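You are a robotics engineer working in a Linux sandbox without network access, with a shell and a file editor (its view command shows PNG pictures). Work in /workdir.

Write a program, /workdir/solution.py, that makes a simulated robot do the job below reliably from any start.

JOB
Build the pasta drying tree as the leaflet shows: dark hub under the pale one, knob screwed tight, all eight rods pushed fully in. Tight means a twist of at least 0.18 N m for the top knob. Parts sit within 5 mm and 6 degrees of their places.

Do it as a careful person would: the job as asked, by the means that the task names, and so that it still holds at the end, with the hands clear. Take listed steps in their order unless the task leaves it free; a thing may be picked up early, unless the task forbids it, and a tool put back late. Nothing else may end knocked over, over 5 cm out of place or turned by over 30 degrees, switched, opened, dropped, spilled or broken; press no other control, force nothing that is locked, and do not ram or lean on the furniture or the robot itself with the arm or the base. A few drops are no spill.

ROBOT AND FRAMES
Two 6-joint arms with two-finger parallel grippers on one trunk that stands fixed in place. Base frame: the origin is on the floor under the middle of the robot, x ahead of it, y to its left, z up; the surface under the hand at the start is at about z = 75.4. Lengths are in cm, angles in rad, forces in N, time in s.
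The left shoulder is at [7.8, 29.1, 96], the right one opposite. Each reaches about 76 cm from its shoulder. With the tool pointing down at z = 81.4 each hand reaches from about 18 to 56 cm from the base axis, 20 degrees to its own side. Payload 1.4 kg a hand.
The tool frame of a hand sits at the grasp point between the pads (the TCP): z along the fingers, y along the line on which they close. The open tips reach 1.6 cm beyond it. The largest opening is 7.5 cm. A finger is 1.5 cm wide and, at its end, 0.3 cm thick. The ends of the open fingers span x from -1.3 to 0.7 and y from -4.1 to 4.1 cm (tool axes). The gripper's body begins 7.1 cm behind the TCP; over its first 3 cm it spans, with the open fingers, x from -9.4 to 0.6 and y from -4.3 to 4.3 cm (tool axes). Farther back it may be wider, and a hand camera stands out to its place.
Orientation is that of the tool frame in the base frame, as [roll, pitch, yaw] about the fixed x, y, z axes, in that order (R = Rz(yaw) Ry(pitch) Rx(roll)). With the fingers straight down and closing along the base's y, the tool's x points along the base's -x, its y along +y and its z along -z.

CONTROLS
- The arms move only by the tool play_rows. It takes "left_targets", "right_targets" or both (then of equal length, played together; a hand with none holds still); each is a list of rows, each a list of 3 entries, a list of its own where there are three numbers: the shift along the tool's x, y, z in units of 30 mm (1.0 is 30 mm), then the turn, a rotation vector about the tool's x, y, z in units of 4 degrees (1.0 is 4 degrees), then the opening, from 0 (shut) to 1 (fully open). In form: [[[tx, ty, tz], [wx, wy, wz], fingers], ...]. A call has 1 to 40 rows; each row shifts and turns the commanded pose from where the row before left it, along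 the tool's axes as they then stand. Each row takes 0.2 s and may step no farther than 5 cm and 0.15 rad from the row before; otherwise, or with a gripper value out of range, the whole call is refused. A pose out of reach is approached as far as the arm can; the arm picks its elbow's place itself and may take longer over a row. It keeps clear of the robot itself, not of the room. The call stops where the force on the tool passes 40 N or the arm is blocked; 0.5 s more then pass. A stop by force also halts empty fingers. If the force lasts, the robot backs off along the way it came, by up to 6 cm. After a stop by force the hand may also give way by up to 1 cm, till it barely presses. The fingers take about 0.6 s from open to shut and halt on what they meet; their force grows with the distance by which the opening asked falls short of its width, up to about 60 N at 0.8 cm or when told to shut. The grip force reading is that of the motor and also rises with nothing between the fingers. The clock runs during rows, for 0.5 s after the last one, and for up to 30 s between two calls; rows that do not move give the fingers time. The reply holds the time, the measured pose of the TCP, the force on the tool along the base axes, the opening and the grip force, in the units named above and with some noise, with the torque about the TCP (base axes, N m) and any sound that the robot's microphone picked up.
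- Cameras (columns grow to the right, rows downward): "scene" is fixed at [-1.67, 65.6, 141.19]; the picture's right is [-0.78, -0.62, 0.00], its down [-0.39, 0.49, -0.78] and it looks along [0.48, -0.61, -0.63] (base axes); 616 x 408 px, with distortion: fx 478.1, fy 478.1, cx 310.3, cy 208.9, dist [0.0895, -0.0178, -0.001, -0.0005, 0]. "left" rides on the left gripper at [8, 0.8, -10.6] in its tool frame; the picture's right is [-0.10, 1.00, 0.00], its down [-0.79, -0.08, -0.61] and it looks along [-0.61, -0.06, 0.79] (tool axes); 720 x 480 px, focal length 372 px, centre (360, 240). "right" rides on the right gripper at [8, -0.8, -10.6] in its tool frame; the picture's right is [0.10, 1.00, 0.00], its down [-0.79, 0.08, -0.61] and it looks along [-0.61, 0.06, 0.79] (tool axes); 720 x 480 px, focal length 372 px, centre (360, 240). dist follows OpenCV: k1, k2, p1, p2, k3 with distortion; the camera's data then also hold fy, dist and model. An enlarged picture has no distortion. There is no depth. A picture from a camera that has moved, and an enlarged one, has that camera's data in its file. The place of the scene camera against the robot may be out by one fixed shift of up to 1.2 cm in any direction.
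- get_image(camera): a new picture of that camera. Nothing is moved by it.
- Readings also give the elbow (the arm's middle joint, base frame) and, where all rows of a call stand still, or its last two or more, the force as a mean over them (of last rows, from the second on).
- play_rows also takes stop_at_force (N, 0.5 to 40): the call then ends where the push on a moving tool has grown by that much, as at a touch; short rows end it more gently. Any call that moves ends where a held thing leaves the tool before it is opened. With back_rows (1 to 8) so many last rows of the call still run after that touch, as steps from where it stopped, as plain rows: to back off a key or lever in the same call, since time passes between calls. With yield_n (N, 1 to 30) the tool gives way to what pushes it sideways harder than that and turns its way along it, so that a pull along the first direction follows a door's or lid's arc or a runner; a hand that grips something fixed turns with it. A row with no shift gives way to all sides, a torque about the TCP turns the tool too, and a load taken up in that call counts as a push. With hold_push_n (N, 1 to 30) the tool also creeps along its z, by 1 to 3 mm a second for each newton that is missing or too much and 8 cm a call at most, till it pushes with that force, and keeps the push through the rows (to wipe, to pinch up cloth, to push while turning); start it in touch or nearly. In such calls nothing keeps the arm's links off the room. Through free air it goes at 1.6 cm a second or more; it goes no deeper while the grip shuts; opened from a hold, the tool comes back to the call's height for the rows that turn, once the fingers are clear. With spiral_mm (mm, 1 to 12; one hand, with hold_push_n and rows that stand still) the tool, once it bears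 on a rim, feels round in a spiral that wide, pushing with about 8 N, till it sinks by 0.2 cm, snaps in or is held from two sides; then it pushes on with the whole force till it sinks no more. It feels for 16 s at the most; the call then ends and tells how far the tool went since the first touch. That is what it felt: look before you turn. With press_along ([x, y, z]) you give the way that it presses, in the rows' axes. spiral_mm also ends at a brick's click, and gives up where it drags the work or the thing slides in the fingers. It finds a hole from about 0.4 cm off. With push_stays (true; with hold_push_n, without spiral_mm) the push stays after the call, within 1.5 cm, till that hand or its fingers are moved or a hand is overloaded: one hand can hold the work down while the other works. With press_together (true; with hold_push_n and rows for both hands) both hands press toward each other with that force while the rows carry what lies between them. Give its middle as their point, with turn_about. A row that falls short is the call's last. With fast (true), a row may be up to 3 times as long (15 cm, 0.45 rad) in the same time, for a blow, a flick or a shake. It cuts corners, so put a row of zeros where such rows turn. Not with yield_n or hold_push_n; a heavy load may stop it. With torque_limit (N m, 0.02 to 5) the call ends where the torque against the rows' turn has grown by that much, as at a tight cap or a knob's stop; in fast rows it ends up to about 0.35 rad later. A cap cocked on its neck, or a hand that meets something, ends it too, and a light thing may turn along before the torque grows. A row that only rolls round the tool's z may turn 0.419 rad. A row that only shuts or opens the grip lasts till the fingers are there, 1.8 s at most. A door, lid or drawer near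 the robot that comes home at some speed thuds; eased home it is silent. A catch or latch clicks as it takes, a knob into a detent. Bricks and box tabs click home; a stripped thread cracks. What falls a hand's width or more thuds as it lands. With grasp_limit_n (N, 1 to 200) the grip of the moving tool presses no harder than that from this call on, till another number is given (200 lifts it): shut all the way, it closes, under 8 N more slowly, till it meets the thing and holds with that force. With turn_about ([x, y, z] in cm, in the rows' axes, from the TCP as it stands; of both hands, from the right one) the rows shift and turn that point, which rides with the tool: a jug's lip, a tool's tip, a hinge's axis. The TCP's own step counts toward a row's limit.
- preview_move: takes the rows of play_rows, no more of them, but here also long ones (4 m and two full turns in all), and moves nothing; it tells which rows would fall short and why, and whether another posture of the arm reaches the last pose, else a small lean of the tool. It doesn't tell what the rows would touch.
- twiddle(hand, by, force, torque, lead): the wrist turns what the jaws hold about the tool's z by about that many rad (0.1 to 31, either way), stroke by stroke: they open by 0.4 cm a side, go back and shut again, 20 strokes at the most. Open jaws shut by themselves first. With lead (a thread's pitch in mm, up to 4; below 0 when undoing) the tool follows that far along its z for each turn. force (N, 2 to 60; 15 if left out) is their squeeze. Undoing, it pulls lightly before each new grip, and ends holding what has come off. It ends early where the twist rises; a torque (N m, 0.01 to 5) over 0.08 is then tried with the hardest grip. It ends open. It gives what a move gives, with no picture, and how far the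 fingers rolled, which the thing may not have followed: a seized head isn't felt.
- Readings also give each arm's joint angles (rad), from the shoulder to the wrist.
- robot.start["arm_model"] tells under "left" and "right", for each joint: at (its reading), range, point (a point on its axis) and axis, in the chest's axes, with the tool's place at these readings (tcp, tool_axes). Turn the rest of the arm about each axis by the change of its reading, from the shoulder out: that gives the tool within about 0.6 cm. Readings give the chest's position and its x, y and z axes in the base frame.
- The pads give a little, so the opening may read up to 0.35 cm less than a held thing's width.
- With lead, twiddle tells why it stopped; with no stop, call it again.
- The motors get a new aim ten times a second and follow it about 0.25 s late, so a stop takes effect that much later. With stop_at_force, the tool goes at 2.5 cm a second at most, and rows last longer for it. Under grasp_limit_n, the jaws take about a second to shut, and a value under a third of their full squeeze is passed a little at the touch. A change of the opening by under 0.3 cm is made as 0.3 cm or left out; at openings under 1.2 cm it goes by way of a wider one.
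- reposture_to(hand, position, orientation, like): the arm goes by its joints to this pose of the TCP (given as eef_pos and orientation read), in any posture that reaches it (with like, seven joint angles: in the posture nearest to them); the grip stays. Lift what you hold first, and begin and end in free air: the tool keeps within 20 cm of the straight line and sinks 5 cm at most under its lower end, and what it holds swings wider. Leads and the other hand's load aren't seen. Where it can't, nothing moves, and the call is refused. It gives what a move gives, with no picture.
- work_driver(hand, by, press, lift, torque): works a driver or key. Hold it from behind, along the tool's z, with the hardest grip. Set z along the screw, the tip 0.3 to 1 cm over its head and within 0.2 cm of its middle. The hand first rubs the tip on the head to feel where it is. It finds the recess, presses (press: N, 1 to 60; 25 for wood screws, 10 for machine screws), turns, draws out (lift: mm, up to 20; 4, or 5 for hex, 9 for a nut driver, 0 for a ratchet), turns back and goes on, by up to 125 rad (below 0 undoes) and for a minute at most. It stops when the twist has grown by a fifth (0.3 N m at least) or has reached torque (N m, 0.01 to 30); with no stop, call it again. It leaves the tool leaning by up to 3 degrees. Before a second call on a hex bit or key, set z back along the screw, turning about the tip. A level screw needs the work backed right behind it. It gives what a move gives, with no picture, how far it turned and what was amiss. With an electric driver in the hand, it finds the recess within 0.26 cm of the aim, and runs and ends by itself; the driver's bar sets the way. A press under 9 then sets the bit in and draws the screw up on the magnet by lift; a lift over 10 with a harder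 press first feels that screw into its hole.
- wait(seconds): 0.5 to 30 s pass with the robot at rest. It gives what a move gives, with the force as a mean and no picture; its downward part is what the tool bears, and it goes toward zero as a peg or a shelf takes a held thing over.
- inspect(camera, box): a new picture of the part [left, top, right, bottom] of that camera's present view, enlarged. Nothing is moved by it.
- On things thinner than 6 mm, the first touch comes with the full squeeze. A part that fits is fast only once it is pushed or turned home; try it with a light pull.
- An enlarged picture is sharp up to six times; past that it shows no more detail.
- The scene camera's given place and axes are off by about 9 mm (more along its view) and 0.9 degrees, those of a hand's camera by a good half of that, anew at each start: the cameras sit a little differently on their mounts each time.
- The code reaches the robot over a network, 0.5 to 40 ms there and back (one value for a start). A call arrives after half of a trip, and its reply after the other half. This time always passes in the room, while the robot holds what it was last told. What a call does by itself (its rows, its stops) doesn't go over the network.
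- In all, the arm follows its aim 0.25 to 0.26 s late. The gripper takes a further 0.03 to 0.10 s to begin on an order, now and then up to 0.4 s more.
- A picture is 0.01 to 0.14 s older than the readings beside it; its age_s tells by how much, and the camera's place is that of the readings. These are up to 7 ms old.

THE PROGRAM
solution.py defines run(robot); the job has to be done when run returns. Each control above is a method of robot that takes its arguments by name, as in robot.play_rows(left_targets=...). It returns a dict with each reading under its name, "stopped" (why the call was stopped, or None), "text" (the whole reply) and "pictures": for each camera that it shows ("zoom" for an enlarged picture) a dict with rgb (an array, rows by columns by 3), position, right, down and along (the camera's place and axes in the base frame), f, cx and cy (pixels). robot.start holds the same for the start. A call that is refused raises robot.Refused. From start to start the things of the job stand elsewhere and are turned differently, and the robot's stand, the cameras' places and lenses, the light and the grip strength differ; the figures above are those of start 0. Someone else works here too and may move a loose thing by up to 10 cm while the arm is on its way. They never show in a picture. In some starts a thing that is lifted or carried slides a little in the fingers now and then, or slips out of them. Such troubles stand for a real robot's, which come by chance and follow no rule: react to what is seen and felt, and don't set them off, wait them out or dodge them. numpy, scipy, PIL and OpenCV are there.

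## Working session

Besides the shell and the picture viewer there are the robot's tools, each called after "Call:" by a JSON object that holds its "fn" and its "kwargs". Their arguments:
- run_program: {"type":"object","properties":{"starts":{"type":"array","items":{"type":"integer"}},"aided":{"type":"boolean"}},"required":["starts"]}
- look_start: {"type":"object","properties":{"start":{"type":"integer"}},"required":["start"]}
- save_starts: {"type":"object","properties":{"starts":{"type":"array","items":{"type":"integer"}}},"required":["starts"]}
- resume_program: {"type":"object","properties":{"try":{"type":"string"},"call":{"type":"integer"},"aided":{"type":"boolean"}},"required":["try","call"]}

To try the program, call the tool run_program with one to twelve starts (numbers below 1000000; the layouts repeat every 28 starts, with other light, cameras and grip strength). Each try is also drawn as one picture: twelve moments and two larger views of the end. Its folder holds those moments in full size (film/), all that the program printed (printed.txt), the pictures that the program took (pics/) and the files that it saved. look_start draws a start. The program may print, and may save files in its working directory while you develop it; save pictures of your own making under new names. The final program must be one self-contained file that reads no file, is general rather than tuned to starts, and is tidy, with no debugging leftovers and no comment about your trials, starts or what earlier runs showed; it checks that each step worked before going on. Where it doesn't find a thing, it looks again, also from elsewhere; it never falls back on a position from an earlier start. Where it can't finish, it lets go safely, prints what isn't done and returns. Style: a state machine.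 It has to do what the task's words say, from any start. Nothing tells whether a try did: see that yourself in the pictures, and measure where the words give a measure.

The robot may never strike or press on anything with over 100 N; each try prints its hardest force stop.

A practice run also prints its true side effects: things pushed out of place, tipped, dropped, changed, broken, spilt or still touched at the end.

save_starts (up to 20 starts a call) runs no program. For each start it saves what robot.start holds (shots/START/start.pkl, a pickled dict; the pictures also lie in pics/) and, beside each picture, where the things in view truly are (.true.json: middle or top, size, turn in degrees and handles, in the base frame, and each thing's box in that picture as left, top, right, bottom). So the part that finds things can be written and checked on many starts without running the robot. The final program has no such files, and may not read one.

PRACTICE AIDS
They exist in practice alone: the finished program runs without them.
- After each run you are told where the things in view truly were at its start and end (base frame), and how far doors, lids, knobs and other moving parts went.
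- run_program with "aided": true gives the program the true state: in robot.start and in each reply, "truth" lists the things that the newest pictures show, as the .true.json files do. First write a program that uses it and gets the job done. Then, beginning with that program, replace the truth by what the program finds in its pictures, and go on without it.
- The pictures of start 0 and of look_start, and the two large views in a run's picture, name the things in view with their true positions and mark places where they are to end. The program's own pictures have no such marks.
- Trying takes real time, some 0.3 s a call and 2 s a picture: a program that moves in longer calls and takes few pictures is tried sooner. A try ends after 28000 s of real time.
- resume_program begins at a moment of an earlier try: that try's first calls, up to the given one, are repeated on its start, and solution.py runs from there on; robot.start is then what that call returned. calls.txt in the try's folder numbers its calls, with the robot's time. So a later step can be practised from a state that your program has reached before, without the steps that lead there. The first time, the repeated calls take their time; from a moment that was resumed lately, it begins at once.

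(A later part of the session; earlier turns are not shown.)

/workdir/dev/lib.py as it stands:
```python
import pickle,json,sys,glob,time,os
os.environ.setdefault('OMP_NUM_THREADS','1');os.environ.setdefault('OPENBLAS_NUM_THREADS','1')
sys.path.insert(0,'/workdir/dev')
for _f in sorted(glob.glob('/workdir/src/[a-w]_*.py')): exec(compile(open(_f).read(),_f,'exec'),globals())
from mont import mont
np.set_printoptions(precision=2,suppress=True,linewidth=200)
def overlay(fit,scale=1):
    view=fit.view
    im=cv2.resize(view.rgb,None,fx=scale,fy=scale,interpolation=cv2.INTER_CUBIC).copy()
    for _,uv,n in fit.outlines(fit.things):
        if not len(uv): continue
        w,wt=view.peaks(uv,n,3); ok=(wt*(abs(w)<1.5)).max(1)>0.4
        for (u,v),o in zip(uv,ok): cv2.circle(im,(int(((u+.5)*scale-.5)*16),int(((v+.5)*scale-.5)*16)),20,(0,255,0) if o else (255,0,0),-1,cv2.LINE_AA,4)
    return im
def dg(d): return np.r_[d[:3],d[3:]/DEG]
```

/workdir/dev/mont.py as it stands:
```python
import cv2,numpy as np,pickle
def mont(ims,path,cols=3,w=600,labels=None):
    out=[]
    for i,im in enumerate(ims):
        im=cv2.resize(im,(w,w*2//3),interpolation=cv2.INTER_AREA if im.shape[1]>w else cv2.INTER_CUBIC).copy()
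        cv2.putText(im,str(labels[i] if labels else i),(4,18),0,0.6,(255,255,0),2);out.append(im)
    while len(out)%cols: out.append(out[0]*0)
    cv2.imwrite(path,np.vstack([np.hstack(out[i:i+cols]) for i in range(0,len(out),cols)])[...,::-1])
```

```bash
cd /workdir && cat src/g_look.py
```

```text
# ---------------------------------------------------------------- finding things

BOARD_TONE, TONE_DOUBT = np.array([4.8, -0.17, 0.04]), np.array([0.3, 0.11, 0.035])
SURE, SEEN, LIKELY, MISSED = 0.69, 0.55, 0.45, 0.4
WHOLE_TABLE = (-20, 30, -45, 45)
LOOKOUTS = [(x, y, 0.0) for x in (-6, 16) for y in (-38, -22, -7, 7, 22, 38)]


class Scout(Rig):
    """Keeps the belief true by looking."""

    def rough_boards(self, views):
        """Likely poses of the board, best first: where the pictures are blue, with wood all round."""
        points, blue, out = level(grid(0, 128, -64, 64, 1.0), BOARD_Z), np.zeros(128 * 128, np.float32), []
        for view in views:
            warmth = view.tones(points)[:, 1]
            blue += view.sees(points, []) * (1.0 * (warmth < -0.06) - (warmth > 0.15))
        for yaw in np.arange(-90, 90, 3) * DEG:
            beyond = (np.abs(grid(-46, 47, -46, 47, 1.0) @ rz(yaw)[:2, :2]) - (16, 38)).max(1).reshape(93, 93)
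            pattern = np.select([beyond < -6, beyond < 0, beyond < 4], [0.3, 1.0, -1.5]).astype(np.float32)
            score = cv2.filter2D(blue.reshape(128, 128), -1, pattern, borderType=cv2.BORDER_CONSTANT)
            tops = np.flatnonzero(score >= cv2.dilate(score, np.ones((9, 9))))
            out += [(score.flat[i], pose(rz(yaw), points[i])) for i in tops if score.flat[i] > 0.5 * score.max() > 0]
        return [T for _, T in sorted(out, key=lambda pair: -pair[0])]

    def fit_board(self, views, guess):
        """Fits the board, with the rods on their racks and the post in its stand. Returns how many views agree."""
        self.board.put(None, guess, (2.5, 2.5, 0.4), (0.05, 0.05, 3))
        self.post.put(self.board, STAND, 0.05, 0.5)
        for rod, notch in zip(self.rods, NOTCHES):
            rod.put(self.board, notch, (0.02, 0.04, 0.3), 0.15 * rod.kind.turns)
        fitted = []
        for view in views + views:
            if view not in fitted:
                fit = Fit(self.belief, view, self.things)
                fit.search(fit.things, count=5, rounds=3 * bool(fitted))
                if sum(fit.found.values()) > 120 and fit.overall > 0.75:
                    fit.commit()
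                    fitted.append(view)
                else:
                    fit.undo()
        return len(fitted)

    def find_board(self, views):
        x, cov = self.belief.x, self.belief.cov
        for guess in self.rough_boards(views)[:6]:
            self.belief.x, self.belief.cov = x.copy(), cov.copy()
            if self.fit_board(views, guess) == len(views):
                return True
        self.belief.x, self.belief.cov = x, cov
        for thing in self.things:
            thing.anchor = None
        return False

    def examine(self, view, *targets):
        """Fits a picture; what it plainly does not show as believed is left out. Returns the targets seen."""
        fit = Fit(self.belief, view, self.things)
        groups = [[t] for t in targets if t in fit.things]
        support = fit.search(*groups or [fit.things])
        if fit.sought and not fit.clean:
            x, cov, wider = self.belief.x, self.belief.cov.copy(), fit.anew()
            view.frame.loosen(0.5, 0.6)
            if wider.search(fit.things, *groups, rounds=1) > support + 3 + 0.04 * sum(fit.sought.values()):
                fit = wider
            else:
                self.belief.x, self.belief.cov = x, cov
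        shares = {t: fit.share(t) for t in fit.things if fit.sought.get(t, 0) >= 10}
        doubted = [t for t, share in shares.items() if share < MISSED]
        if doubted:
            fit.things, fit.others = [t for t in fit.things if t not in doubted], doubted
            fit.refine((2, 1.2, 1))
        if fit.gain is None or fit.cost > 150:
            fit.undo()
            return []
        fit.commit()
        seen = [t for t in targets if shares.get(t, 0) > SEEN]
        for thing in seen:
            self.place_lengthwise(view, thing)
        return seen

    def place_lengthwise(self, view, thing):
        """Learns from the end of a shaft how far it has slid along its axis, which its flanks do not show."""
        found = thing.shape.shaft and view.shaft_end(thing, self.things)
        if found:
            end, slip, doubt = found
            slide = view.drift(thing, end + slip * UP)[0][:2]
            along = slide[:, thing.slot][:, 2]
            slope, sigma = along @ slide / (along @ along), 0.04 + doubt + 0.7 / norm(along)
            if slip ** 2 > 6 * (self.belief.variance(slope) + sigma ** 2):
                thing.loosen((0, 0, 2 * abs(slip)), 0)
            self.belief.learn(slope, slip, sigma)

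    def likeness(self, view, part, points):
        """How much the picture has the part's colour at these points; the board serves as the measure."""
        if part.kind.colour is None:
            return np.ones(len(points))
        samples = apply(self.board.T, level(grid(-14, 15, -36, 37, 2.0), 0.05))
        samples = samples[view.sees(samples, self.things)]
        measure = np.median(view.tones(samples), axis=0) if len(samples) > 20 else BOARD_TONE
        return np.exp(-0.5 * np.square((view.tones(points) - measure - part.kind.colour) / TONE_DOUBT).sum(1))

    def ground(self, xy):
        """The height of what lies under these places, in the board's frame."""
        z = np.where((np.abs(xy) < (16, 38)).all(1), 0.0, -BOARD_THICK)
        return np.where(norm(xy - self.base.local[:2, 3]) < 8.8, 2.6, z) if self.base.known else z

    def set_down(self, part, local):
        """Believes the part to be about there: flat on the ground, unless it may lean on something."""
        part.put(self.board, local, 0.02, 0.1)
        raised = placed(part.T, part.shape.balls) + (0, 0, 1.0, 0.4)
        flat = np.ptp(self.ground(apply(local, part.shape.corners)[:, :2])) == 0 and self.clutter(part).clearance(raised) > 0.3
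        if flat or part is self.base:
            part.loosen((0.5, 0.5, 0.03), (0.3, 0.3, 10), part.place)
        else:
            part.loosen(0.5, 12, part.place)

    def candidates(self, view, part, area):
        """Poses on the board or the table at which the part would look much like the picture, best first."""
        xy, board, into, out = grid(*area, 0.35), self.board.T, inv(view.T), []
        ground = self.ground(xy) + (part.kind is ROD) * (np.abs(np.abs(xy) - (6.0, 27.8)) < (2.5, 7.8)).all(1) * (xy[:, 0] < 0)
        for height, rests in itertools.groupby(part.kind.rests, lambda R: np.ptp(part.shape.corners @ R[2]).round(1) / 2):
            rests, places = list(rests), level(xy, ground + height)
            like = self.likeness(view, part, apply(board, places + (0, 0, 0.5 * height)))
            keep = np.flatnonzero(like > 0.2)
            keep = keep[view.sees(apply(board, places[keep] + (0, 0, height)), self.things)]
            tiles = np.floor((xy[keep] - area[::2]) / 3) @ (1000, 1)
            for tile in np.unique(tiles):
                cells = keep[tiles == tile]
                uv = view.pixels(apply(into @ board, places[cells]))
                centre = norm(uv - uv.mean(0)).argmin()
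                poses = [pose(R, places[cells[centre]] - R @ part.kind.middle) for R in rests]
                outlines = view.outline([(part.shape, board @ T) for T in poses], self.things, 5.0)
                for R, (_, at, normals) in zip(rests, outlines):
                    if len(at) > 9:
                        score = view.match(at, normals, uv - uv[centre]) / (len(at) + 10) + 0.15 * like[cells]
                        out.append((score.max(), pose(R, places[cells[score.argmax()]] - R @ part.kind.middle)))
        return [T for _, T in sorted(out, key=lambda pair: -pair[0])]

    def sighting(self, view, part, area, not_at):
        """The best (merit, pose in the board's frame, view) at which a picture shows the part."""
        part.anchor, tried, best = None, [], (0.0, None, view)
        others, room = self.things, self.clutter(part)
        middle = apply(self.board.T, (np.mean(area[:2]), np.mean(area[2:]), 0))
        coarse = view if area is WHOLE_TABLE else view.shrunk(13 * norm(middle - view.T[:3, 3]))
        for T in self.candidates(coarse, part, area):
            place = apply(T, part.kind.middle)
            near = [R for p, R in tried if norm(place - p) < 2]
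            if len(tried) > 19:
                break
            if len(near) > 11 or sum(R[2] @ T[2, :3] > 0.9 for R in near) > 3 or any(norm(place - p) < 2 for p in not_at):
                continue
            self.set_down(part, T)
            if room.clearance(placed(part.T, part.shape.balls)) < -1.0:
                continue
            tried.append((place, T[:3, :3]))
            rough, fit = Fit(self.belief, coarse, [part], others), Fit(self.belief, view, [part], others)
            rough.refine((4, 2.5, 1.5))
            fit.refine((2, 1.2, 1))
            balls = placed(part.T, part.shape.balls)
            likeness = self.likeness(view, part, balls[:, :3]).mean()
            merit = fit.found.get(part, 0) / (fit.sought.get(part, 0) + 7) - 0.005 * fit.cost + 0.3 * min(likeness - 0.3, 0)
            if merit > best[0] and room.clearance(balls) > -0.6 and likeness > 0.15:
                if not part.shape.shaft or view.shaft_end(part, others):
                    best = (merit, part.local, view)
            fit.undo()
        part.anchor = None
        return best

    def spot(self, views, part, bar=LIKELY, area=WHOLE_TABLE, not_at=()):
        """Seeks a part in an area (x, x, y, y) of the board's frame. Returns whether some picture shows it that well."""
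        merit, local, view = max((self.sighting(view, part, area, not_at) for view in views), key=lambda found: found[0])
        if merit > bar:
            self.set_down(part, local)
            self.examine(view, part)
        return part.known

    def look(self, arm, *targets, around=None):
        """Examines a picture that is enlarged around these points, or else around the targets."""
        if around is None:
            around = [corner for t in targets for corner in apply(t.T, 1.2 * t.shape.corners)]
        return self.examine(self.view(arm, around=around), *targets)

    def vantage(self, arm, points, distance, dip=50, but=(), busy=(), across=np.zeros(3)):
        """A posture from which the arm's camera sees these points well, looking down by about `dip` degrees."""
        middle, clearance, now, options = points.mean(0), arm.clearance(busy), arm.q, []
        ahead = math.atan2(*(middle - arm.foot[:3, 3])[1::-1]) / DEG
        ray = np.array([0.0, -math.sin(17 * DEG), math.cos(17 * DEG)])
        for turn, more, farther, roll in itertools.product(range(-75, 76, 15), range(-50, 31, 10), (0, 4, 9, 16), (0, -35, 35)):
            R = rz((ahead + turn) * DEG) @ ry((dip + more + 90) * DEG) @ rz((90 + roll) * DEG) @ rx(-17 * DEG)
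            T = pose(R, middle - R @ ray * (distance + farther)) @ inv(arm.mount)
            cost = (turn / 60) ** 2 + (more / 20) ** 2 + farther / 6 + abs(roll) / 60 + 4 * (R @ ray @ across) ** 2
            if all(norm(T[:3, 3] - tried) > 7 for tried in but):
                options.append((cost + self.whim(), T))
        best, things = (np.inf, None), self.things
        for cost, T in sorted(options, key=lambda option: option[0]):
            q = arm.posture(T, 0.06) if cost < best[0] else None
            if q is not None and clearance(q) > 2.0:
                arm.q = q
                view = View(self.robot.start["pictures"][arm.side], arm, arm.mount, self.arms)
                toward = points + 0.1 * (view.T[:3, 3] - points)
                best = min(best, (cost + 8 * (1 - view.sees(toward, things).mean()), q), key=lambda pair: pair[0])
                arm.q = now
        if best[1] is None:
            raise Trouble(f"the {arm.side} camera has no place to look from")
        return best[1]

    def watch(self, points, distance, dip, **wishes):
        """Brings the camera that is best placed for it to look at these points; returns its arm."""
        for arm in sorted(self.arms, key=lambda a: (a.held is not None, norm(points.mean(0) - a.foot[:3, 3]))):
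            with contextlib.suppress(Trouble):
                self.make_way(arm, level(points, 8.0))
                arm.go(self.vantage(arm, points, distance, dip, **wishes))
                return arm
        raise Trouble("no camera has a place to look from")

    def make_way(self, arm, balls):
        """Sends the other arm away if it is idle and near these balls."""
        other = self.other(arm)
        if other.opening > 0 and space_between(other.balls(other.q), balls) < 5:
            other.retire(balls)

    def confirm(self, part):
        """Finds a loose part anew from nearby, which also shows how it is turned."""
        x, y, _ = part.place
        middle = apply(part.T, COLLAR_TOP * UP if part is self.base else part.kind.middle)
        points = apply(part.T, part.shape.balls[:, :3]) if part.shape.shaft else middle + box(-2, 2, -2, 2, -1, 1)
        arm = self.watch(points, 30 if part is self.post else 21, 60)
        self.look(arm)
        around = np.vstack([points, middle + box(-4, 4, -4, 4, -2, 2)])
        bar = SURE - 0.02 * min(self.failures, 4)
        return self.spot([self.view(arm, around=around)], part, bar, (x - 3, x + 3, y - 3, y + 3))

    def seek(self, part):
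        """Finds a loose part from nearby: where it is believed to be, else wherever a picture suggests it."""
        part.last, wrong = part.T if part.known else part.last, []
        last = np.zeros(3) if part.last is None else apply(inv(self.board.T) @ part.last, part.kind.middle)
        for place in [None] * part.known + [*self.arms, None, *sorted(LOOKOUTS, key=lambda p: norm(p - last))]:
            try:
                if not part.known:
                    view = self.view(self.lookout(place) if type(place) is tuple else place)
                    self.examine(view)
                    self.spot([view], part, not_at=wrong)
                if part.known:
                    wrong.append(part.place)
                    if self.confirm(part):
                        return
            except Trouble:
                part.anchor = None
        raise Trouble(f"the {part.name} is nowhere to be seen")

    def check_stand(self):
        """Looks whether the post is in its stand."""
        self.post.put(self.board, STAND, 0.15, 1.5)
        if not self.look(self.watch(apply(self.post.T, self.post.shape.balls[:, :3]), 35, 30), self.post):
            self.post.lose()

    def lookout(self, place):
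        return self.watch(apply(self.board.T, place + box(-5, 5, -5, 5, 0, 1)), 30, 65)
```

```bash
cd /workdir && cat src/l_job.py
```

```text
# ---------------------------------------------------------------- the job

State = enum.Enum("State", "SURVEY CHOOSE LOCATE GRASP REGRIP PRESENT INSERT SCREW VERIFY RECOVER FINISH DONE")
PATIENCE = 60
SURVEY_POSES = [(27, 31, 101, 0, 25), (25, 22, 108, 0, 40), (26, 36, 105, 20, 25), (28, 26, 104, -15, 15)]


class Job(Presser):
    """The state machine: each state is the method of its name, and returns the state that follows."""

    def __init__(self, robot):
        super().__init__(robot)
        self.post.assign(self.base, shift(z=COLLAR_TOP - SOCKET_DEPTH), SOCKET_DEPTH)
        for k, hub in enumerate(self.hubs):
            bottom = SHOULDER + k * HUB_THICK
            hub.assign(self.post, pose(rz(k * 45 * DEG), (0, 0, bottom + HUB_THICK / 2)), STUD_TOP - bottom)
        self.knob.assign(self.post, shift(z=SPIGOT_TOP + KNOB_HALF), STUD_TOP - SPIGOT_TOP)
        self.part, self.steps, self.retries, self.tight = None, 0, 0, False

    @property
    def arm(self):
        """The arm that holds a part, if any does."""
        return next((arm for arm in self.arms if arm.held), None)

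    def run(self, state=State.SURVEY):
        while state is not State.DONE:
            self.steps += 1
            if self.steps > PATIENCE:
                state = State.FINISH
            try:
                state = getattr(self, state.name.lower())()
            except (Trouble, ValueError, np.linalg.LinAlgError) as trouble:
                print(f"{state.name}: {trouble}")
                self.failures += 1
                self.retries += 1
                state = State.DONE if state is State.FINISH else State.RECOVER

    def survey(self):
        """Finds the board and the base from afar, and the small parts from nearby."""
        x, y, z, azimuth, tilt = SURVEY_POSES[self.failures % len(SURVEY_POSES)]
        for arm in self.arms:
            arm.relax()
        for arm in self.arms:
            arm.go(ik(arm.side, pose(aim(azimuth * SIDE[arm.side], tilt), (x, -y * SIDE[arm.side], z))))
        views = [self.view(eye) for eye in (None, *self.arms)]
        if not self.find_board(views):
            raise Trouble("the board is not seen")
        small = (*self.hubs, self.knob)
        guesses = {part: part.local for part in (self.base, *small) if self.spot(views[1:], part)}
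        for part in small:
            part.lose()
        for part in small:
            if part in guesses:
                self.set_down(part, guesses[part])
            with contextlib.suppress(Trouble):
                self.seek(part)
        self.steps = self.failures = 0
        return State.CHOOSE

    def choose(self):
        """Picks the next part in the leaflet's order, and what has to be done with it."""
        todo = [part for part in self.parts if not part.fitted]
        if not self.board.known:
            return State.SURVEY
        if not todo:
            return State.FINISH
        if todo[0].kind is not ROD:
            self.part = todo[0]
        else:
            self.part = next((rod for rod in todo if rod.host), None) or self.next_rod()
        if self.arm and self.arm.held is self.part:
            return State.REGRIP if self.retries % 4 == 3 else State.PRESENT
        if self.part.begun:
            return State.SCREW if self.part is self.knob else State.GRASP
        return State.LOCATE

    def locate(self):
        """Makes sure where a loose part lies; one that was lost at its seat may have dropped into it."""
        part = self.part
        if not part.known and part.host and part.last is not None:
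            if norm(offset(part.home, part.last)[:3]) < part.depth + HOVER + 2 and self.seen_in_seat(part):
                return State.VERIFY
        for other in (*self.hubs, self.knob) if self.failures > 1 and not part.known else ():
            if other.parent is self.board:
                other.lose()
        if not part.known and part is self.post:
            self.check_stand()
        if not part.known or not part.shape.shaft:
            self.seek(part)
        if part is not self.base:
            return State.GRASP
        if part.last is not None:
            part.rename_axes(max(part.kind.spins, key=lambda spin: np.trace((inv(part.last) @ part.T @ spin)[:3, :3])))
        part.fitted = True
        return State.CHOOSE

    def grasp(self):
        """Takes the part by a grip that also serves at its seat, or else at a stopover."""
        part, self.retries = self.part, 0
        holds, target = self.holds(part), self.target(part)
        source = target if part.begun else self.source(part)
        _, hold = link(holds, *dict.fromkeys((source, target)))
        arm, grip = hold or self.detour(part, holds, target, source)[0]
        self.take(arm, part, source.best(arm, grip)[1] @ grip)
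        if source is target:
            return State.INSERT
        arm.slide(moved(arm.T, source.lift), 0.8)
        return State.PRESENT

    def regrip(self):
        """Lays the held part down where it can be taken by a better grip."""
        arm = self.arm
        self.lay_down(arm, self.detour(arm.held, [(0.0, arm, inv(arm.held.local))], self.target(arm.held))[1])
        return State.CHOOSE

    def present(self):
        """Carries the part to its seat and lines it up there."""
        arm, part = self.arm, self.part
        self.check_grip(arm)
        target = self.target(part)
        _, spin = target.best(arm, inv(part.local))
        if spin is None:
            return State.REGRIP
        part.rename_axes(inv(spin))
        before = part.local
        self.bring(arm, self.tool_for(part, part.depth + HOVER))
        self.sway()
        self.check_grip(arm, part.host)
        if norm(offset(before, part.local)[:3]) > 0.7 and target.cost(arm, target.T @ inv(part.local)) == np.inf:
            raise Trouble(f"the {part.name} has slid in the fingers")
        self.align(arm, part)
        return State.INSERT

    def insert(self):
        arm, part = self.arm, self.part
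        if part.kind is ROD:
            self.press(arm, part)
        else:
            newtons, step, bottom = (3.0, 0.5, KNOB_RISE + 0.35) if part is self.knob else (4.5, 0.9, 0.6)
            self.feed(arm, part, newtons, step, bottom)
            if part.height > bottom + 0.8 * (part is not self.knob):
                raise Trouble(f"the {part.name} sticks {part.height:.1f} cm short of its seat")
            self.release(arm, part.host, 0.05, 1)
        self.seen_in_seat(part)
        return State.VERIFY

    def screw(self):
        self.screw_down()
        self.tight = True
        self.seen_in_seat(self.knob)
        return State.VERIFY

    def verify(self):
        """Judges how the part was seen to sit."""
        part = self.part
        if not part.known:
            raise Trouble(f"the {part.name} is not in its seat")
        if part is self.knob and not self.tight:
            return State.SCREW
        if part.height > 0.33 + 0.05 * min(self.failures, 3):
            raise Trouble(f"the {part.name} stands {part.height:.2f} cm out of its seat")
        part.put(part.host, part.local @ shift(z=-part.height), (0.04, 0.04, 0.1), 0.7 * part.kind.turns)
        part.fitted, self.steps, self.failures = True, 0, 0
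        print(f"the {part.name} is in its place")
        return State.CHOOSE

    def recover(self):
        """Frees both hands, and makes sure that the tree still stands where it did."""
        self.free_hands()
        if self.base.fitted:
            self.spring_back()
            self.base.loosen((0.3, 0.3, 0), (0, 0, 2))
            if not any(self.look(eye, self.base) for eye in (*self.arms, None)):
                self.base.lose()
        return State.CHOOSE

    def free_hands(self):
        """Backs a held part out of its seat, opens the empty hands and sends them to rest."""
        self.call("wait", seconds=1.0)
        for arm in sorted(self.arms, key=lambda a: a.held is None):
            if arm.held and not self.grip_holds(arm, arm.held):
                arm.held.lose()
                arm.held = None
            if not arm.held and arm.opening == 0:
                arm.open_to(arm.gap + JAW_ROOM)
            with contextlib.suppress(Trouble):
                arm.relax()
                if arm.held and arm.held.host.known:
                    self.back_out(arm, arm.held)
                elif arm.clearance()(arm.q) < 1.5:
                    self.draw_back(arm)
        for arm in self.arms:
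            if not arm.held:
                with contextlib.suppress(Trouble):
                    arm.retire()

    def finish(self):
        """Lays down what is still held, takes the hands away and tells what is not done."""
        todo = [part.name for part in self.parts if not part.fitted]
        print("not in place: " + ", ".join(todo) if todo else "the tree is built")
        self.free_hands()
        arm = self.arm
        for drop in (0.0, 1.5, 4.0) if arm else ():
            spots = (s for s in self.stopovers(arm.held, drop) if s.best(arm, inv(arm.held.local))[0] < np.inf)
            for stopover in itertools.islice(spots, 3):
                with contextlib.suppress(Trouble):
                    self.lay_down(arm, stopover)
                if not arm.held:
                    arm.retire()
                    return State.DONE
        return State.DONE


def run(robot):
    Job(robot).run()
```

```bash
cd /workdir && cat dev/off.py dev/m.py dev/p.sh dev/q.sh dev/xj.py; dev/p.sh 026_start108 1 30 200
```

```text
"""Offline access to the state and picture at each view of a run: g,view=load(run,call)."""
from lib import *
exec(open('/workdir/dev/harness.py').read().split('def run(robot)')[0].replace('Scout.examine=examine','').replace('Rig.call=call',''))
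class Still:
    class Refused(Exception): pass
@functools.lru_cache(None)
def opened(run):
    d=glob.glob(f'/workdir/runs/{run}*')[0];views={}
    with open(d+'/views.pkl','rb') as f:
        while True:
            try: v=pickle.load(f);views[v[0]]=v
            except EOFError: break
    r=Still();r.start=pickle.load(open(d+'/start.pkl','rb'));cls=[c for c in globals().values() if isinstance(c,type) and issubclass(c,Rig)]
    g=max(cls,key=lambda c:len(c.__mro__))(r)
    files=[f for f in sorted(glob.glob(d+'/pics/*.png'),key=lambda f:int(os.path.basename(f).split('_')[0])) if not os.path.basename(f).startswith('000_')]
    return g,views,files
def load(run,call):
    g,views,files=opened(run);_,side,pic,blob,truth=views[call];unstate(g,zlib.decompress(blob));i=sorted(views).index(call)
    for f in files[i:]+files[:i]:
        rgb=np.ascontiguousarray(cv2.imread(f)[...,::-1])
        if zlib.crc32(rgb.tobytes())==pic['rgb']: break
    else: raise KeyError('no picture')
    g.truth=truth
    return g,g.view(getattr(g,side) if side else None,dict(pic,rgb=rgb))
def show(ims,cols=2,w=720,labels=None): mont(ims,'/tmp/a.jpg',cols=cols,w=w,labels=labels or [str(i) for i in range(len(ims))])
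def snap(run,tag):
    g,_,_=opened(run);unstate(g,open(glob.glob(f'/workdir/runs/{run}*')[0]+f'/snap_{tag}.pkl','rb').read());return g
import sys,glob,cv2
sys.path.insert(0,'/workdir/dev')
from mont import mont
# m.py run first last [cols] [w]: montage of overlays
run=glob.glob(f'/workdir/runs/{sys.argv[1]}*')[0];a,b=int(sys.argv[2]),int(sys.argv[3])
fs=[f for f in sorted(glob.glob(run+'/v*.jpg')) if a<=int(f.split('/')[-1][1:5])<=b]
mont([cv2.imread(f)[...,::-1] for f in fs],'/tmp/a.jpg',cols=int(sys.argv[4]) if len(sys.argv)>4 else 4,w=int(sys.argv[5]) if len(sys.argv)>5 else 480,labels=[f.split('/')[-1][1:7] for f in fs])
#!/bin/bash
# p.sh RUN from-call to-call [width]
f=$(ls -d /workdir/runs/$1* | head -1)/printed.txt
awk -v a=${2:-0} -v b=${3:-99999} '/^  #[0-9]+/{n=substr($1,2)+0} n>=a&&n<=b' $f | grep -v '^\.\.\.\.' | sed 's/ board:[0-9/]*//; s/ play n/ n/; s/\[ */[/g; s/ *\]/]/g; s/  */ /g' | if [ -z "$RODS" ]; then sed 's/ rod [0-9]:[0-9/]*//g'; else cat; fi | cut -c1-${4:-200}
#!/bin/bash
# q.sh RUN [pattern] [width]
for d in /workdir/runs/$1*; do echo "### $(basename $d)"; awk '/^  #[0-9]+/{n=substr($1,2)+0} /^(==|!!|>|not in|the tree)/{print n": "$0}' $d/printed.txt | grep -E "${2:-!!}" | sed 's/\[ */[/g; s/ *\]/]/g; s/  */ /g' | cut -c1-${3:-150}; done
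def truth_line(g,part=None):
    T=g.robot.__dict__.get('all')
    if not T: return ''
    keep=[t for t in T if 'board' not in t['name'] and 'leaflet' not in t['name'] and ('rod' not in t['name'] and (part is None or any(p.name in t['name'] for p in (part,part.host or part,g.base))) or 'rod' in t['name'] and t['centre'][2]>80 and (part is None or part.known and norm(np.array(t['centre'])-part.T[:3,3])<6))]
    return ' T:'+' '.join(f"{t['name'].split()[-1 if 'hub' not in t['name'] else 0][:4]}{t['centre']}y{t['yaw']:.0f}t{t['tilt']}".replace(' ','') for t in keep)
def wrap(cls,name,after):
    f=getattr(cls,name)
    def g(self,*a,**k):
        r=f(self,*a,**k);print('>',name,after(self,r,*a));return r
    setattr(cls,name,g)
wrap(Job,'approach',lambda g,r,arm,p,h:f"{r} doubt {norm(p.doubt()):.3f} err{dg(offset(p.home,p.T))}{truth_line(g,p)}")
wrap(Job,'feed',lambda g,r,arm,p,*a:f"err{dg(offset(p.home,p.T))}{truth_line(g,p)}")
wrap(Job,'squeeze',lambda g,r,arm,p,s:f"left {r:.2f}{truth_line(g,p)}")
wrap(Job,'seen_in_seat',lambda g,r,p:f"{p.name} {r} "+(f"h {p.height:.2f}+-{p.doubt_of_height():.2f}" if r else '')+truth_line(g,p))
wrap(Job,'stroke',lambda g,r,arm,grips:f"{r} n{len(grips)} turns {g.turns:.2f}{truth_line(g,g.knob)}")
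wrap(Job,'take',lambda g,r,arm,p,grip:f"{p.name} {arm.side} z{arm.T[:3,2]}")
wrap(Job,'spot',lambda g,r,v,p,*a:f"{p.name} {r} "+(f"{apply(p.T,p.kind.middle)} z{p.T[:3,2]}" if r else ''))
def logged(state):
    f=getattr(Job,state.name.lower())
    def g(self):
        if state.name not in('CHOOSE','VERIFY'):
            if not os.path.exists('start.pkl'): pickle.dump(start_of(self),open('start.pkl','wb'))
            open(f'snap_{CALLS[0]}.pkl','wb').write(globals()['state'](self));open(f'snap_{CALLS[0]}.txt','w').write(state.name)
            print(f"== {state.name} {self.part and self.part.name} call {CALLS[0]} t{self.reply['clock']:.0f} wall {time.time()-T0:.0f}"+(truth_line(self) if state.name in('RECOVER','FINISH','SURVEY') else ''))
        try: return f(self)
        except Trouble as e: print('!! TROUBLE',state.name,e);raise
        except Exception: print('!! ERROR');traceback.print_exc(file=sys.stdout);raise
    setattr(Job,state.name.lower(),g)
for s_ in State:
    if s_ is not State.DONE: logged(s_)
def experiment(robot):
    if robot.start['clock']<1: return Job(robot).run()
    run,call,*stop=open('/workdir/dev/resume.txt').read().split();g=restore(Job,robot,run,call)
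    if stop:
        c=Job.choose
        Job.choose=lambda s:State.DONE if sum(p.fitted for p in s.parts)>=int(stop[0]) else c(s)
    g.steps=0;g.run(State[open(f'/workdir/runs/{run}/snap_{call}.txt').read()])
 #1 t1.1 L repo n0 p[25.5 46.69 102.87] F[0.1 0.1 -0.6] M[0.01 0.02 0.01] g7.5 0 
 #2 t1.8 R repo n0 p[27.02 -45.73 102.69] F[-0.4 0.5 0.] M[-0.04 -0.01 -0.01] g7.5 0 
 #3 t4.4 L n10 p[27.08 30.9 100.99] F[3.5 1.5 4.7] M[0. 0.08 -0.08] g7.5 0 
 #4 t7.0 R n10 p[27. -31. 101.04] F[0.9 -1. 1.2] M[-0.01 0.05 0.04] g7.5 0 
 #7 look left f372 hand[0.02 0.02 -0.01 0.04 -0.02 -0.01] base:69/85 | base[0.02 -0.01 -0.03 0.08 0.21 -5.16]
> spot base True [58.56 3.13 78.83] z[0.01 -0. 1.]
 #7 look left f372 hand[0.02 0.01 -0.04 0.02 0. -0.01] base:68/83 dark hub:33/37 | dark hub[0.08 0. -0.03 -0.01 0.02 -0.26]
> spot dark hub True [67.28 26.09 77.88] z[0. 0. 1.]
 #7 look left f372 hand[0. -0. -0.03 -0. 0.01 -0.] base:68/82 dark hub:33/37 pale hub:30/37 | pale hub[0.01 -0.02 -0.02 0.03 0.01 0.72]
> spot pale hub True [67.27 35.55 77.87] z[0. 0. 1.]
 #7 look right f372 hand[0.03 0.01 0.09 -0.07 -0.07 0.2] base:50/75 post:48/51 dark hub:25/30 knob:16/19 | knob[-0.01 -0.04 0.02 1.2 -1.71 -0.79]
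> spot knob True [43.93 -35.7 77.13] z[0.55 0.73 0.4]
 #8 t40.9 L n16 p[58.17 28.64 93.9] F[-14.4 -2.4 -3.6] M[0.03 0.11 -0.03] g7.5 0 
 #9 look left f372 hand[0.54 -0.29 0.32 -1.02 0.29 -0.15] dark hub:46/58 | 
 #10 look left f963 hand[0.03 0.02 -0.06 0.07 0.08 0.04] dark hub:168/178 | dark hub[0.04 0.04 -0.08 0.16 0.46 0.13]
> spot dark hub True [67.19 26.05 77.82] z[0.02 -0. 1.]
 #11 t44.4 L n4 p[58.06 36.8 93.87] F[-11.4 -3.4 -4.1] M[0.07 -0.07 0.08] g7.5 0 
 #12 look left f372 hand[-0.05 0.19 -0.06 -0.04 -0.1 -0.01] dark hub:42/47 pale hub:48/60 | 
 #13 look left f924 hand[0.02 0.03 -0.08 0.13 -0.1 0.] dark hub:62/82 pale hub:145/164 | pale hub[0.06 0.01 -0.1 0.11 0.44 0.08]
> spot pale hub True [67.29 35.5 77.8] z[0.01 -0. 1.]
 #14 t49.0 R n11 p[43.2 -35.51 86.49] F[-3.6 0.5 -0.6] M[0.03 0.03 0.] g7.5 0 
 #15 look right f372 hand[-0.27 0.27 0.24 -0.1 0.39 -0.55] knob:18/44 | 
> spot knob False 
 #17 look left f372 hand[0.06 -0.02 -0.02 0.05 0.06 0.05] dark hub:40/43 pale hub:49/60 | 
> spot knob False 
 #18 look right f372 hand[-0.02 -0. 0.01 -0.03 0.06 0.01] | 
> spot knob False 
 #19 look scene f549 hand[-0.16 0.03 -0.01 0.02 0.09 0.02] base:6/8 post:35/42 dark hub:15/19 pale hub:19/21 | 
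> spot knob False 
 #20 t58.0 R n8 p[46.77 -34.52 94.79] F[-4.7 0.2 -3.5] M[-0.02 -0.08 -0.01] g7.5 0 
 #21 look right f372 hand[0.17 -0.2 0.04 0.06 -0.16 0.01] post:26/28 | 
> spot knob False 
 #22 t61.5 R n7 p[47.1 -19.68 95.02] F[-5.4 -1. -1.9] M[0.02 -0.05 0.02] g7.5 0 
 #23 look right f372 hand[-0.19 0.07 0.01 0.1 -0.07 0.22] base:66/104 dark hub:25/32 | 
> spot knob False 
 #24 t68.1 R n15 p[63.59 -39.6 91.82] F[-14.9 2.8 -3.5] M[0.01 -0.02 0.01] g7.5 0 
 #25 look right f372 hand[0.44 0.18 -0.34 0.29 0.65 0.14] post:64/67 | 
> spot knob False 
 #26 t74.2 R n19 p[47.07 -7.26 94.29] F[1.3 1.2 -0.5] M[0.06 -0.04 0.05] g7.5 0 
 #27 look right f372 hand[-0.08 0.16 0.2 0.3 -0.24 0.03] base:130/160 dark hub:24/29 | 
> spot knob False 
 #28 t80.0 R n13 p[62.82 -21.11 92.22] F[-6.6 -1.5 -0.7] M[0.01 0.06 -0.04] g7.5 0 
 #29 look right f372 hand[-0.22 0.13 0.14 -0.22 0.04 0.13] base:60/80 post:92/93 | 
> spot knob False 
 #30 t83.8 R n7 p[61.55 -9.77 89.69] F[5.1 1.6 0.1] M[-0.04 0.02 0.] g7.5 0 
```

```bash
cd /workdir && python3 dev/m.py 026_start108 14 21 3 600; cat src/b_shapes.py
```

```text
# ---------------------------------------------------------------- the shapes of things

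EDGE_STEP = 0.04
BOARD_Z, BOARD_THICK = 76.6, 1.2
COLLAR_TOP, SOCKET_DEPTH = 4.7, 3.5
SHOULDER, SPIGOT_TOP, STUD_TOP = 21.5, 27.1, 28.5
HUB_HALF, HUB_THICK, HOLE_DEPTH = 2.8, 2.8, 1.8
ROD_HALF, KNOB_HALF = 8.0, 1.6
LEAFLET_LEAN = 24 * DEG
RING = np.array([rz(k * 18 * DEG)[:2, 0] for k in range(20)])
STAND = shift(10.0, -32.0)
NOTCHES = [pose(ry(90 * DEG), (-6.0, s * (21.5 + 4.2 * k), 1.5)) for s in (1, -1) for k in range(4)]
RACK_PLACES = [pose(ry(90 * DEG), (x, s * (21.5 + 2.1 * k), 1.5)) for x in (-6.0, -4.4) for s in (1, -1) for k in range(7)]


def square(half, half_y=None):
    return np.array([[1, 1], [-1, 1], [-1, -1], [1, -1]]) * (half, half_y or half)


def level(outline, z):
    return np.c_[outline, np.full(len(outline), z)]


def box(x0, x1, y0, y1, z0, z1):
    return np.array(list(itertools.product((x0, x1), (y0, y1), (z0, z1))), float)


class Shape:
    """A rigid thing: its sharp edges, its round flanks, the solids that hide them and its bulk.

    A slender thing also has a shaft: its bare ends (height, outward direction) and points round its girth.
    """

    def __init__(self):
        self.points, self.tangents, self.corners = np.zeros((3, 0, 3))
        self.counts = np.zeros(0, int)
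        self.tubes, self.solids, self.blocks, self.shaft = [], [], [], None

    def add(self, points, tangents):
        self.points = np.vstack([self.points, points])
        self.tangents = np.vstack([self.tangents, tangents])
        self.counts = np.r_[self.counts, np.arange(len(points)) - len(points) // 2]

    def line(self, a, b):
        length = norm(b - a)
        trim = min(0.12, 0.3 * length)
        s = np.arange(trim, length - trim, EDGE_STEP)[:, None]
        self.add(a + s * unit(b - a), np.tile(unit(b - a), (len(s), 1)))

    def loop(self, corners):
        for a, b in zip(corners, np.roll(corners, -1, 0)):
            self.line(a, b)

    def circle(self, T, radius):
        a = np.arange(0, 2 * math.pi, EDGE_STEP / radius)
        ring = np.c_[np.cos(a), np.sin(a), 0 * a]
        self.add(apply(T, radius * ring), cross(UP, ring) @ T[:3, :3].T)

    def solid(self, corners):
        self.corners = np.vstack([self.corners, corners])
        middle = corners.mean(0)
        planes = np.unique(ConvexHull(corners).equations.round(6), axis=0)
        self.solids.append((middle, norm(corners - middle).max(), planes))

    def block(self, middle, half_x, half_y, half_z, radius=0.0):
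        self.blocks.append((shift(*middle), (half_x - radius, half_y - radius, half_z, radius)))

    def prism(self, outline, z0, z1, ends=(True, True), radius=0.0):
        low, high = level(outline, z0), level(outline, z1)
        for a, b in zip(low, high):
            self.line(a, b)
        for ring in itertools.compress((low, high), ends):
            self.loop(ring)
        self.solid(np.vstack([low, high]))
        self.block((*outline.mean(0), (z0 + z1) / 2), *np.ptp(outline, axis=0) / 2, (z1 - z0) / 2, radius)

    def tube(self, z0, z1, r0, r1, ends=(True, True)):
        self.tubes.append((z0, z1, r0, r1))
        self.solid(np.vstack([level(r0 * RING, z0), level(r1 * RING, z1)]))
        self.block((0, 0, (z0 + z1) / 2), r0, r0, (z1 - z0) / 2, r0)
        for z, r in itertools.compress(((z0, r0), (z1, r1)), ends):
            self.circle(shift(z=z), r)

    def balls(self):
        """Balls (x, y, z, radius) that fill the bulk."""
        balls = []
        for T, (x, y, z, radius) in self.blocks:
            halves = np.array([x + radius, y + radius, z])
            r = halves.min()
            rows = [np.linspace(r - h, h - r, 1 + math.ceil(1.5 * (h - r) / r)) for h in halves]
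            balls.append(level(apply(T, list(itertools.product(*rows))), r))
        return np.vstack(balls)

    def edges(self, eye, angle):
        """Edge samples about `angle` apart as seen from `eye`: points and tangents."""
        rays = self.points - eye
        seen = norm(cross(self.tangents, rays)) / np.square(rays).sum(1)
        every = 2 ** np.round(np.log2(np.clip(angle / (EDGE_STEP * seen + 1e-9), 1, 512))).astype(int)
        keep = self.counts % every == 0
        out = [(self.points[keep], self.tangents[keep])]
        reach, bearing = math.hypot(eye[0], eye[1]), math.atan2(eye[1], eye[0])
        for z0, z1, r0, r1 in self.tubes:
            c = (r0 + (r1 - r0) * (eye[2] - z0) / (z1 - z0)) / max(reach, 1e-6)
            for sign in (-1, 1) if abs(c) < 0.95 else ():
                a = bearing + sign * math.acos(c)
                low, high = [np.array([r * math.cos(a), r * math.sin(a), z]) for z, r in ((z0, r0), (z1, r1))]
                n = round(math.acos(min(1.0, unit(low - eye) @ unit(high - eye))) / angle)
                p = low + (np.arange(n)[:, None] + 0.5) / max(n, 1) * (high - low)
                out.append((p, np.tile(unit(high - low), (n, 1))))
        return [np.vstack(column) for column in zip(*out)]

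    def hides(self, eye, points, margin):
        hidden = np.zeros(len(points), bool)
        rays = points - eye
        lengths = np.square(rays).sum(1)
        for middle, radius, planes in self.solids:
            t = np.clip(rays @ (middle - eye) / lengths, 0, 1)
            near = np.flatnonzero(norm(eye - middle + t[:, None] * rays) < radius + 0.3)
            if len(near):
                slope = rays[near] @ planes[:, :3].T
                t = (margin - planes[:, :3] @ eye - planes[:, 3]) / np.where(np.abs(slope) < 1e-9, 1e-9, slope)
                enter, leave = np.where(slope < 0, t, 0.0).max(1), np.where(slope >= 0, t, 1.0).min(1)
                hidden[near] |= np.maximum(enter, 0.0) < np.minimum(leave, 1.0)
        return hidden


def board_shape():
    shape = Shape()
    shape.prism(square(15.85, 37.92), -BOARD_THICK, 0, (False, True))
    shape.prism(square(2.5) + STAND[:2, 3], 0, 2.97)
    for x, y in itertools.product((-11.5, -0.5), (-27.8, 27.8)):
        shape.prism(square(0.4, 7.8) + (x, y), 0, 1.0, (False, True))
    return shape


def surroundings_shape():
    """The table, the chairs at its sides and the leaflet that leans behind the board, in the board's frame."""
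    shape = Shape()
    shape.block((79.5, 0, -BOARD_THICK - 20), 100, 46, 20)
    for y in (-86, 86):
        shape.block((79.5, y, 0), 100, 20, 25)
    shape.blocks.append((shift(26.6, 0, 12.0) @ pose(ry(LEAFLET_LEAN)), (0.3, 21.2, 14.6, 0.0)))
    return shape


def pedestal_shape():
    """What the robot keeps its hands from: its own stand and the feet of its arms."""
    shape = Shape()
    shape.block((-10, 0, 56), 27.3, 44.6, 30.7)
    for y in (-30, 30):
        shape.block((6, y, 90), 7, 7, 11.6, 7)
    return shape


def base_shape():
    shape = Shape()
    shape.tube(0, 2.6, 8.8, 8.8)
    shape.tube(2.6, COLLAR_TOP, 2.4, 2.4)
    shape.loop(level(square(1.125), COLLAR_TOP))
    return shape


def post_shape():
    shape = Shape()
    shape.prism(square(0.9), 0, SHOULDER)
    shape.prism(square(0.6), SHOULDER, SPIGOT_TOP - 0.1, (False, True))
    shape.tube(SPIGOT_TOP, STUD_TOP - 0.05, 0.25, 0.25, (False, True))
    shape.shaft = [(0.0, -1)], 0.9 * RING / np.abs(RING).max(1, keepdims=True)
    return shape


def hub_shape(twist):
    shape = Shape()
    a, b, h = HUB_HALF, HUB_HALF - 0.8, HUB_THICK / 2
    shape.prism(np.array([[a, b], [b, a], [-b, a], [-a, b], [-a, -b], [-b, -a], [b, -a], [a, -b]]), -h, h, radius=1.0)
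    for z in (-h, h):
        shape.loop(level(square(0.76), z) @ rz(twist).T)
    for k in range(4):
        shape.circle(pose(rz(k * 90 * DEG)) @ pose(ry(90 * DEG), (a, 0, 0)), 0.615)
    return shape


def knob_shape():
    shape = Shape()
    shape.tube(-KNOB_HALF, 0.0, 1.6, 1.6, (True, False))
    shape.tube(0.0, 0.65, 1.53, 1.53, (False, False))
    shape.tube(0.65, 1.44, 1.53, 1.18, (False, True))
    shape.circle(shift(z=-KNOB_HALF), 0.42)
    return shape


def rod_shape():
    shape = Shape()
    shape.tube(0.13 - ROD_HALF, ROD_HALF - 0.13, 0.5, 0.5, (False, False))
    shape.shaft = [(s * (ROD_HALF - 0.05), s) for s in (-1, 1)], 0.5 * RING
    return shape


def upright(period, step):
    return [rz(a * DEG) for a in range(0, period, step)]


def lying(period, step):
    return [R @ ry(90 * DEG) for R in upright(period, step)]


def pinch(tilt, height, short):
    """The tool's pose in a part's frame, with the TCP that much short of the part's axis."""
    return pose(aim(0, tilt), (0, 0, height)) @ shift(z=-short)


class Kind:
    """A sort of part: how it looks and lies, its symmetries, and the (cost, tool pose) pairs by which it is held."""

    def __init__(self, shape, colour, rests, step, reversible, width, newtons, grips):
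        self.shape, self.colour, self.rests = shape, colour, rests
        self.width, self.weight, self.grips = width, newtons, grips
        self.spins = np.array([pose(R @ flip) for flip in [np.eye(3), DOWN][:1 + reversible] for R in upright(360, step)])
        self.turns = np.array([1, 1, step == 90])
        self.middle, self.tip = (shape.corners.min(0) + shape.corners.max(0)) / 2, shape.corners[:, 2].min() * UP


BASE = Kind(base_shape(), None, upright(90, 15), 90, False, 4.8, 17.0, [])
POST = Kind(post_shape(), (0.0, 0.56, 0.02), lying(360, 4), 90, False, 1.8, 0.55,
            [(abs(tilt - 78) / 40 + abs(z - 14) / 10, pinch(tilt, z, 0.0)) for tilt in range(-116, 117, 8) if abs(tilt) > 55
             for z in (10, 12, 14, 16, 18)])
DARK_HUB, PALE_HUB = [Kind(hub_shape(twist * DEG), colour, upright(90, 10) + lying(180, 15), 90, True, 2 * HUB_HALF, 0.45,
                           [(0.0, pinch(tilt, 0.3, 0.8)) for tilt in range(-90, 91, 3)])
                      for twist, colour in ((0, (-0.55, 0.41, -0.07)), (45, POST.colour))]
KNOB = Kind(knob_shape(), DARK_HUB.colour, [np.eye(3), DOWN] + lying(360, 30), 15, False, 2 * KNOB_HALF, 0.15,
            [(0.0, pinch(tilt, 0, 0.6)) for tilt in range(-180, 180, 6)]
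            + [(1.0, pinch(tilt, -0.6, 1.1)) for tilt in range(126, 148, 3)])
ROD = Kind(rod_shape(), POST.colour, lying(180, 5), 15, True, 1.0, 0.09,
           [(abs(z) / 10, pinch(tilt, z, 0.4)) for tilt in range(42, 139, 6) for z in (-3.5, -2.5, -1.2, 0, 1.2, 2.5, 3.5, 6.5)
            if z > (tilt - 135) / 3]
           + [(1.0 + abs(z) / 10, pinch(tilt, z, 1.3)) for tilt in range(54, 127, 12) for z in (-2.5, 0, 2.5, 5)])

FINGER_CUTS = np.array([[-5.5, -9.4, 0.3, 2.6], [-4.9, -6.6, 0.3, 2.4], [-1.04, -3.1, 0.1, 0.75], [1.6, -0.8, 0.0, 0.28]])
FINGER_FRONT = 0.65


@functools.lru_cache(None)
def hand_shape(gap):
    """What the hand hides from its camera. FINGER_CUTS holds z, back edge, inner and outer face."""
    shape = Shape()
    rings = [box(back, FINGER_FRONT, inner + gap / 2, outer + gap / 2, z, z) for z, back, inner, outer in FINGER_CUTS]
    for s, i in itertools.product((1, -1), range(3)):
        shape.solid(np.vstack(rings[i:i + 2]) * (1, s, 1))
    shape.solid(box(-9.4, FINGER_FRONT, -2.6 - gap / 2, 2.6 + gap / 2, -7.2, -5.5))
    shape.solid(box(-9.4, FINGER_FRONT, -4.4, 4.4, -10.1, -7.1))
    return shape


def open_fingers_shape():
    shape = Shape()
    outline = np.array([[0.65, 0, 1.6], [0.65, 0.276, 1.6], [0.65, 0.743, -1.04], [0.65, 2.35, -4.9]])
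    back = np.array([[-0.93, 0, 1.3], [-4.49, 0.227, -2.6]])
    for s, edge in itertools.product((1, -1), (outline, back)):
        edge = (edge + (0, OPENING / 2, 0)) * (1, s, 1)
        for a, b in zip(edge, edge[1:]):
            shape.line(a, b)
    return shape


@functools.lru_cache(None)
def hand_balls(gap):
    """Balls (x, y, z, radius) that fill the gripper, its camera and the wrist, in the tool's frame."""
    balls = []
    for z in (1.35, 0.5, -0.4, -1.4, -2.6, -4.2):
        back, thick = [np.interp(z, FINGER_CUTS[:, 0], FINGER_CUTS[:, k]) for k in (1, 3)]
        r = max(0.2, thick / 2)
        balls += [(x, s * (gap / 2 + r), z, r) for x in np.linspace(back + r, FINGER_FRONT - r, 4) for s in (1, -1)]
    balls += [(x, y, -7.8, 2.2) for x in (-7.4, -4.4, -1.4) for y in (-2.8, 0, 2.8)]
    balls += [(x, y, -6.2, 0.8) for x in (-8.7, 0.0) for y in np.linspace(-1, 1, 5) * max(3.6, 1.8 + gap / 2)]
    balls += [(-4.4, 0, z, 3.0) for z in (-11.5, -14.0, -16.6, -19.0)]
    balls += [(x, 0, -11.8, 0.9) for x in (0.0, 1.7, 3.4, 5.1, 6.8)] + [(8.6, 0.4, -11.4, 1.7), (8.6, -0.4, -11.4, 1.7)]
    return np.array(balls)


def arm_balls(side, q):
    """Balls that fill the links from the shoulder to the wrist."""
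    _, points, axes = chain(side, q)
    t = np.linspace(0, 1, 6)[:, None]
    upper, fore = points[1] + t * (points[2] - points[1]), points[2] + t * (points[3] - points[2])
    motor = points[4] - 6.3 * SIDE[side] * axes[4]
    return level(np.vstack([upper, fore, (points[3] + motor) / 2, motor]), 4.2)
```

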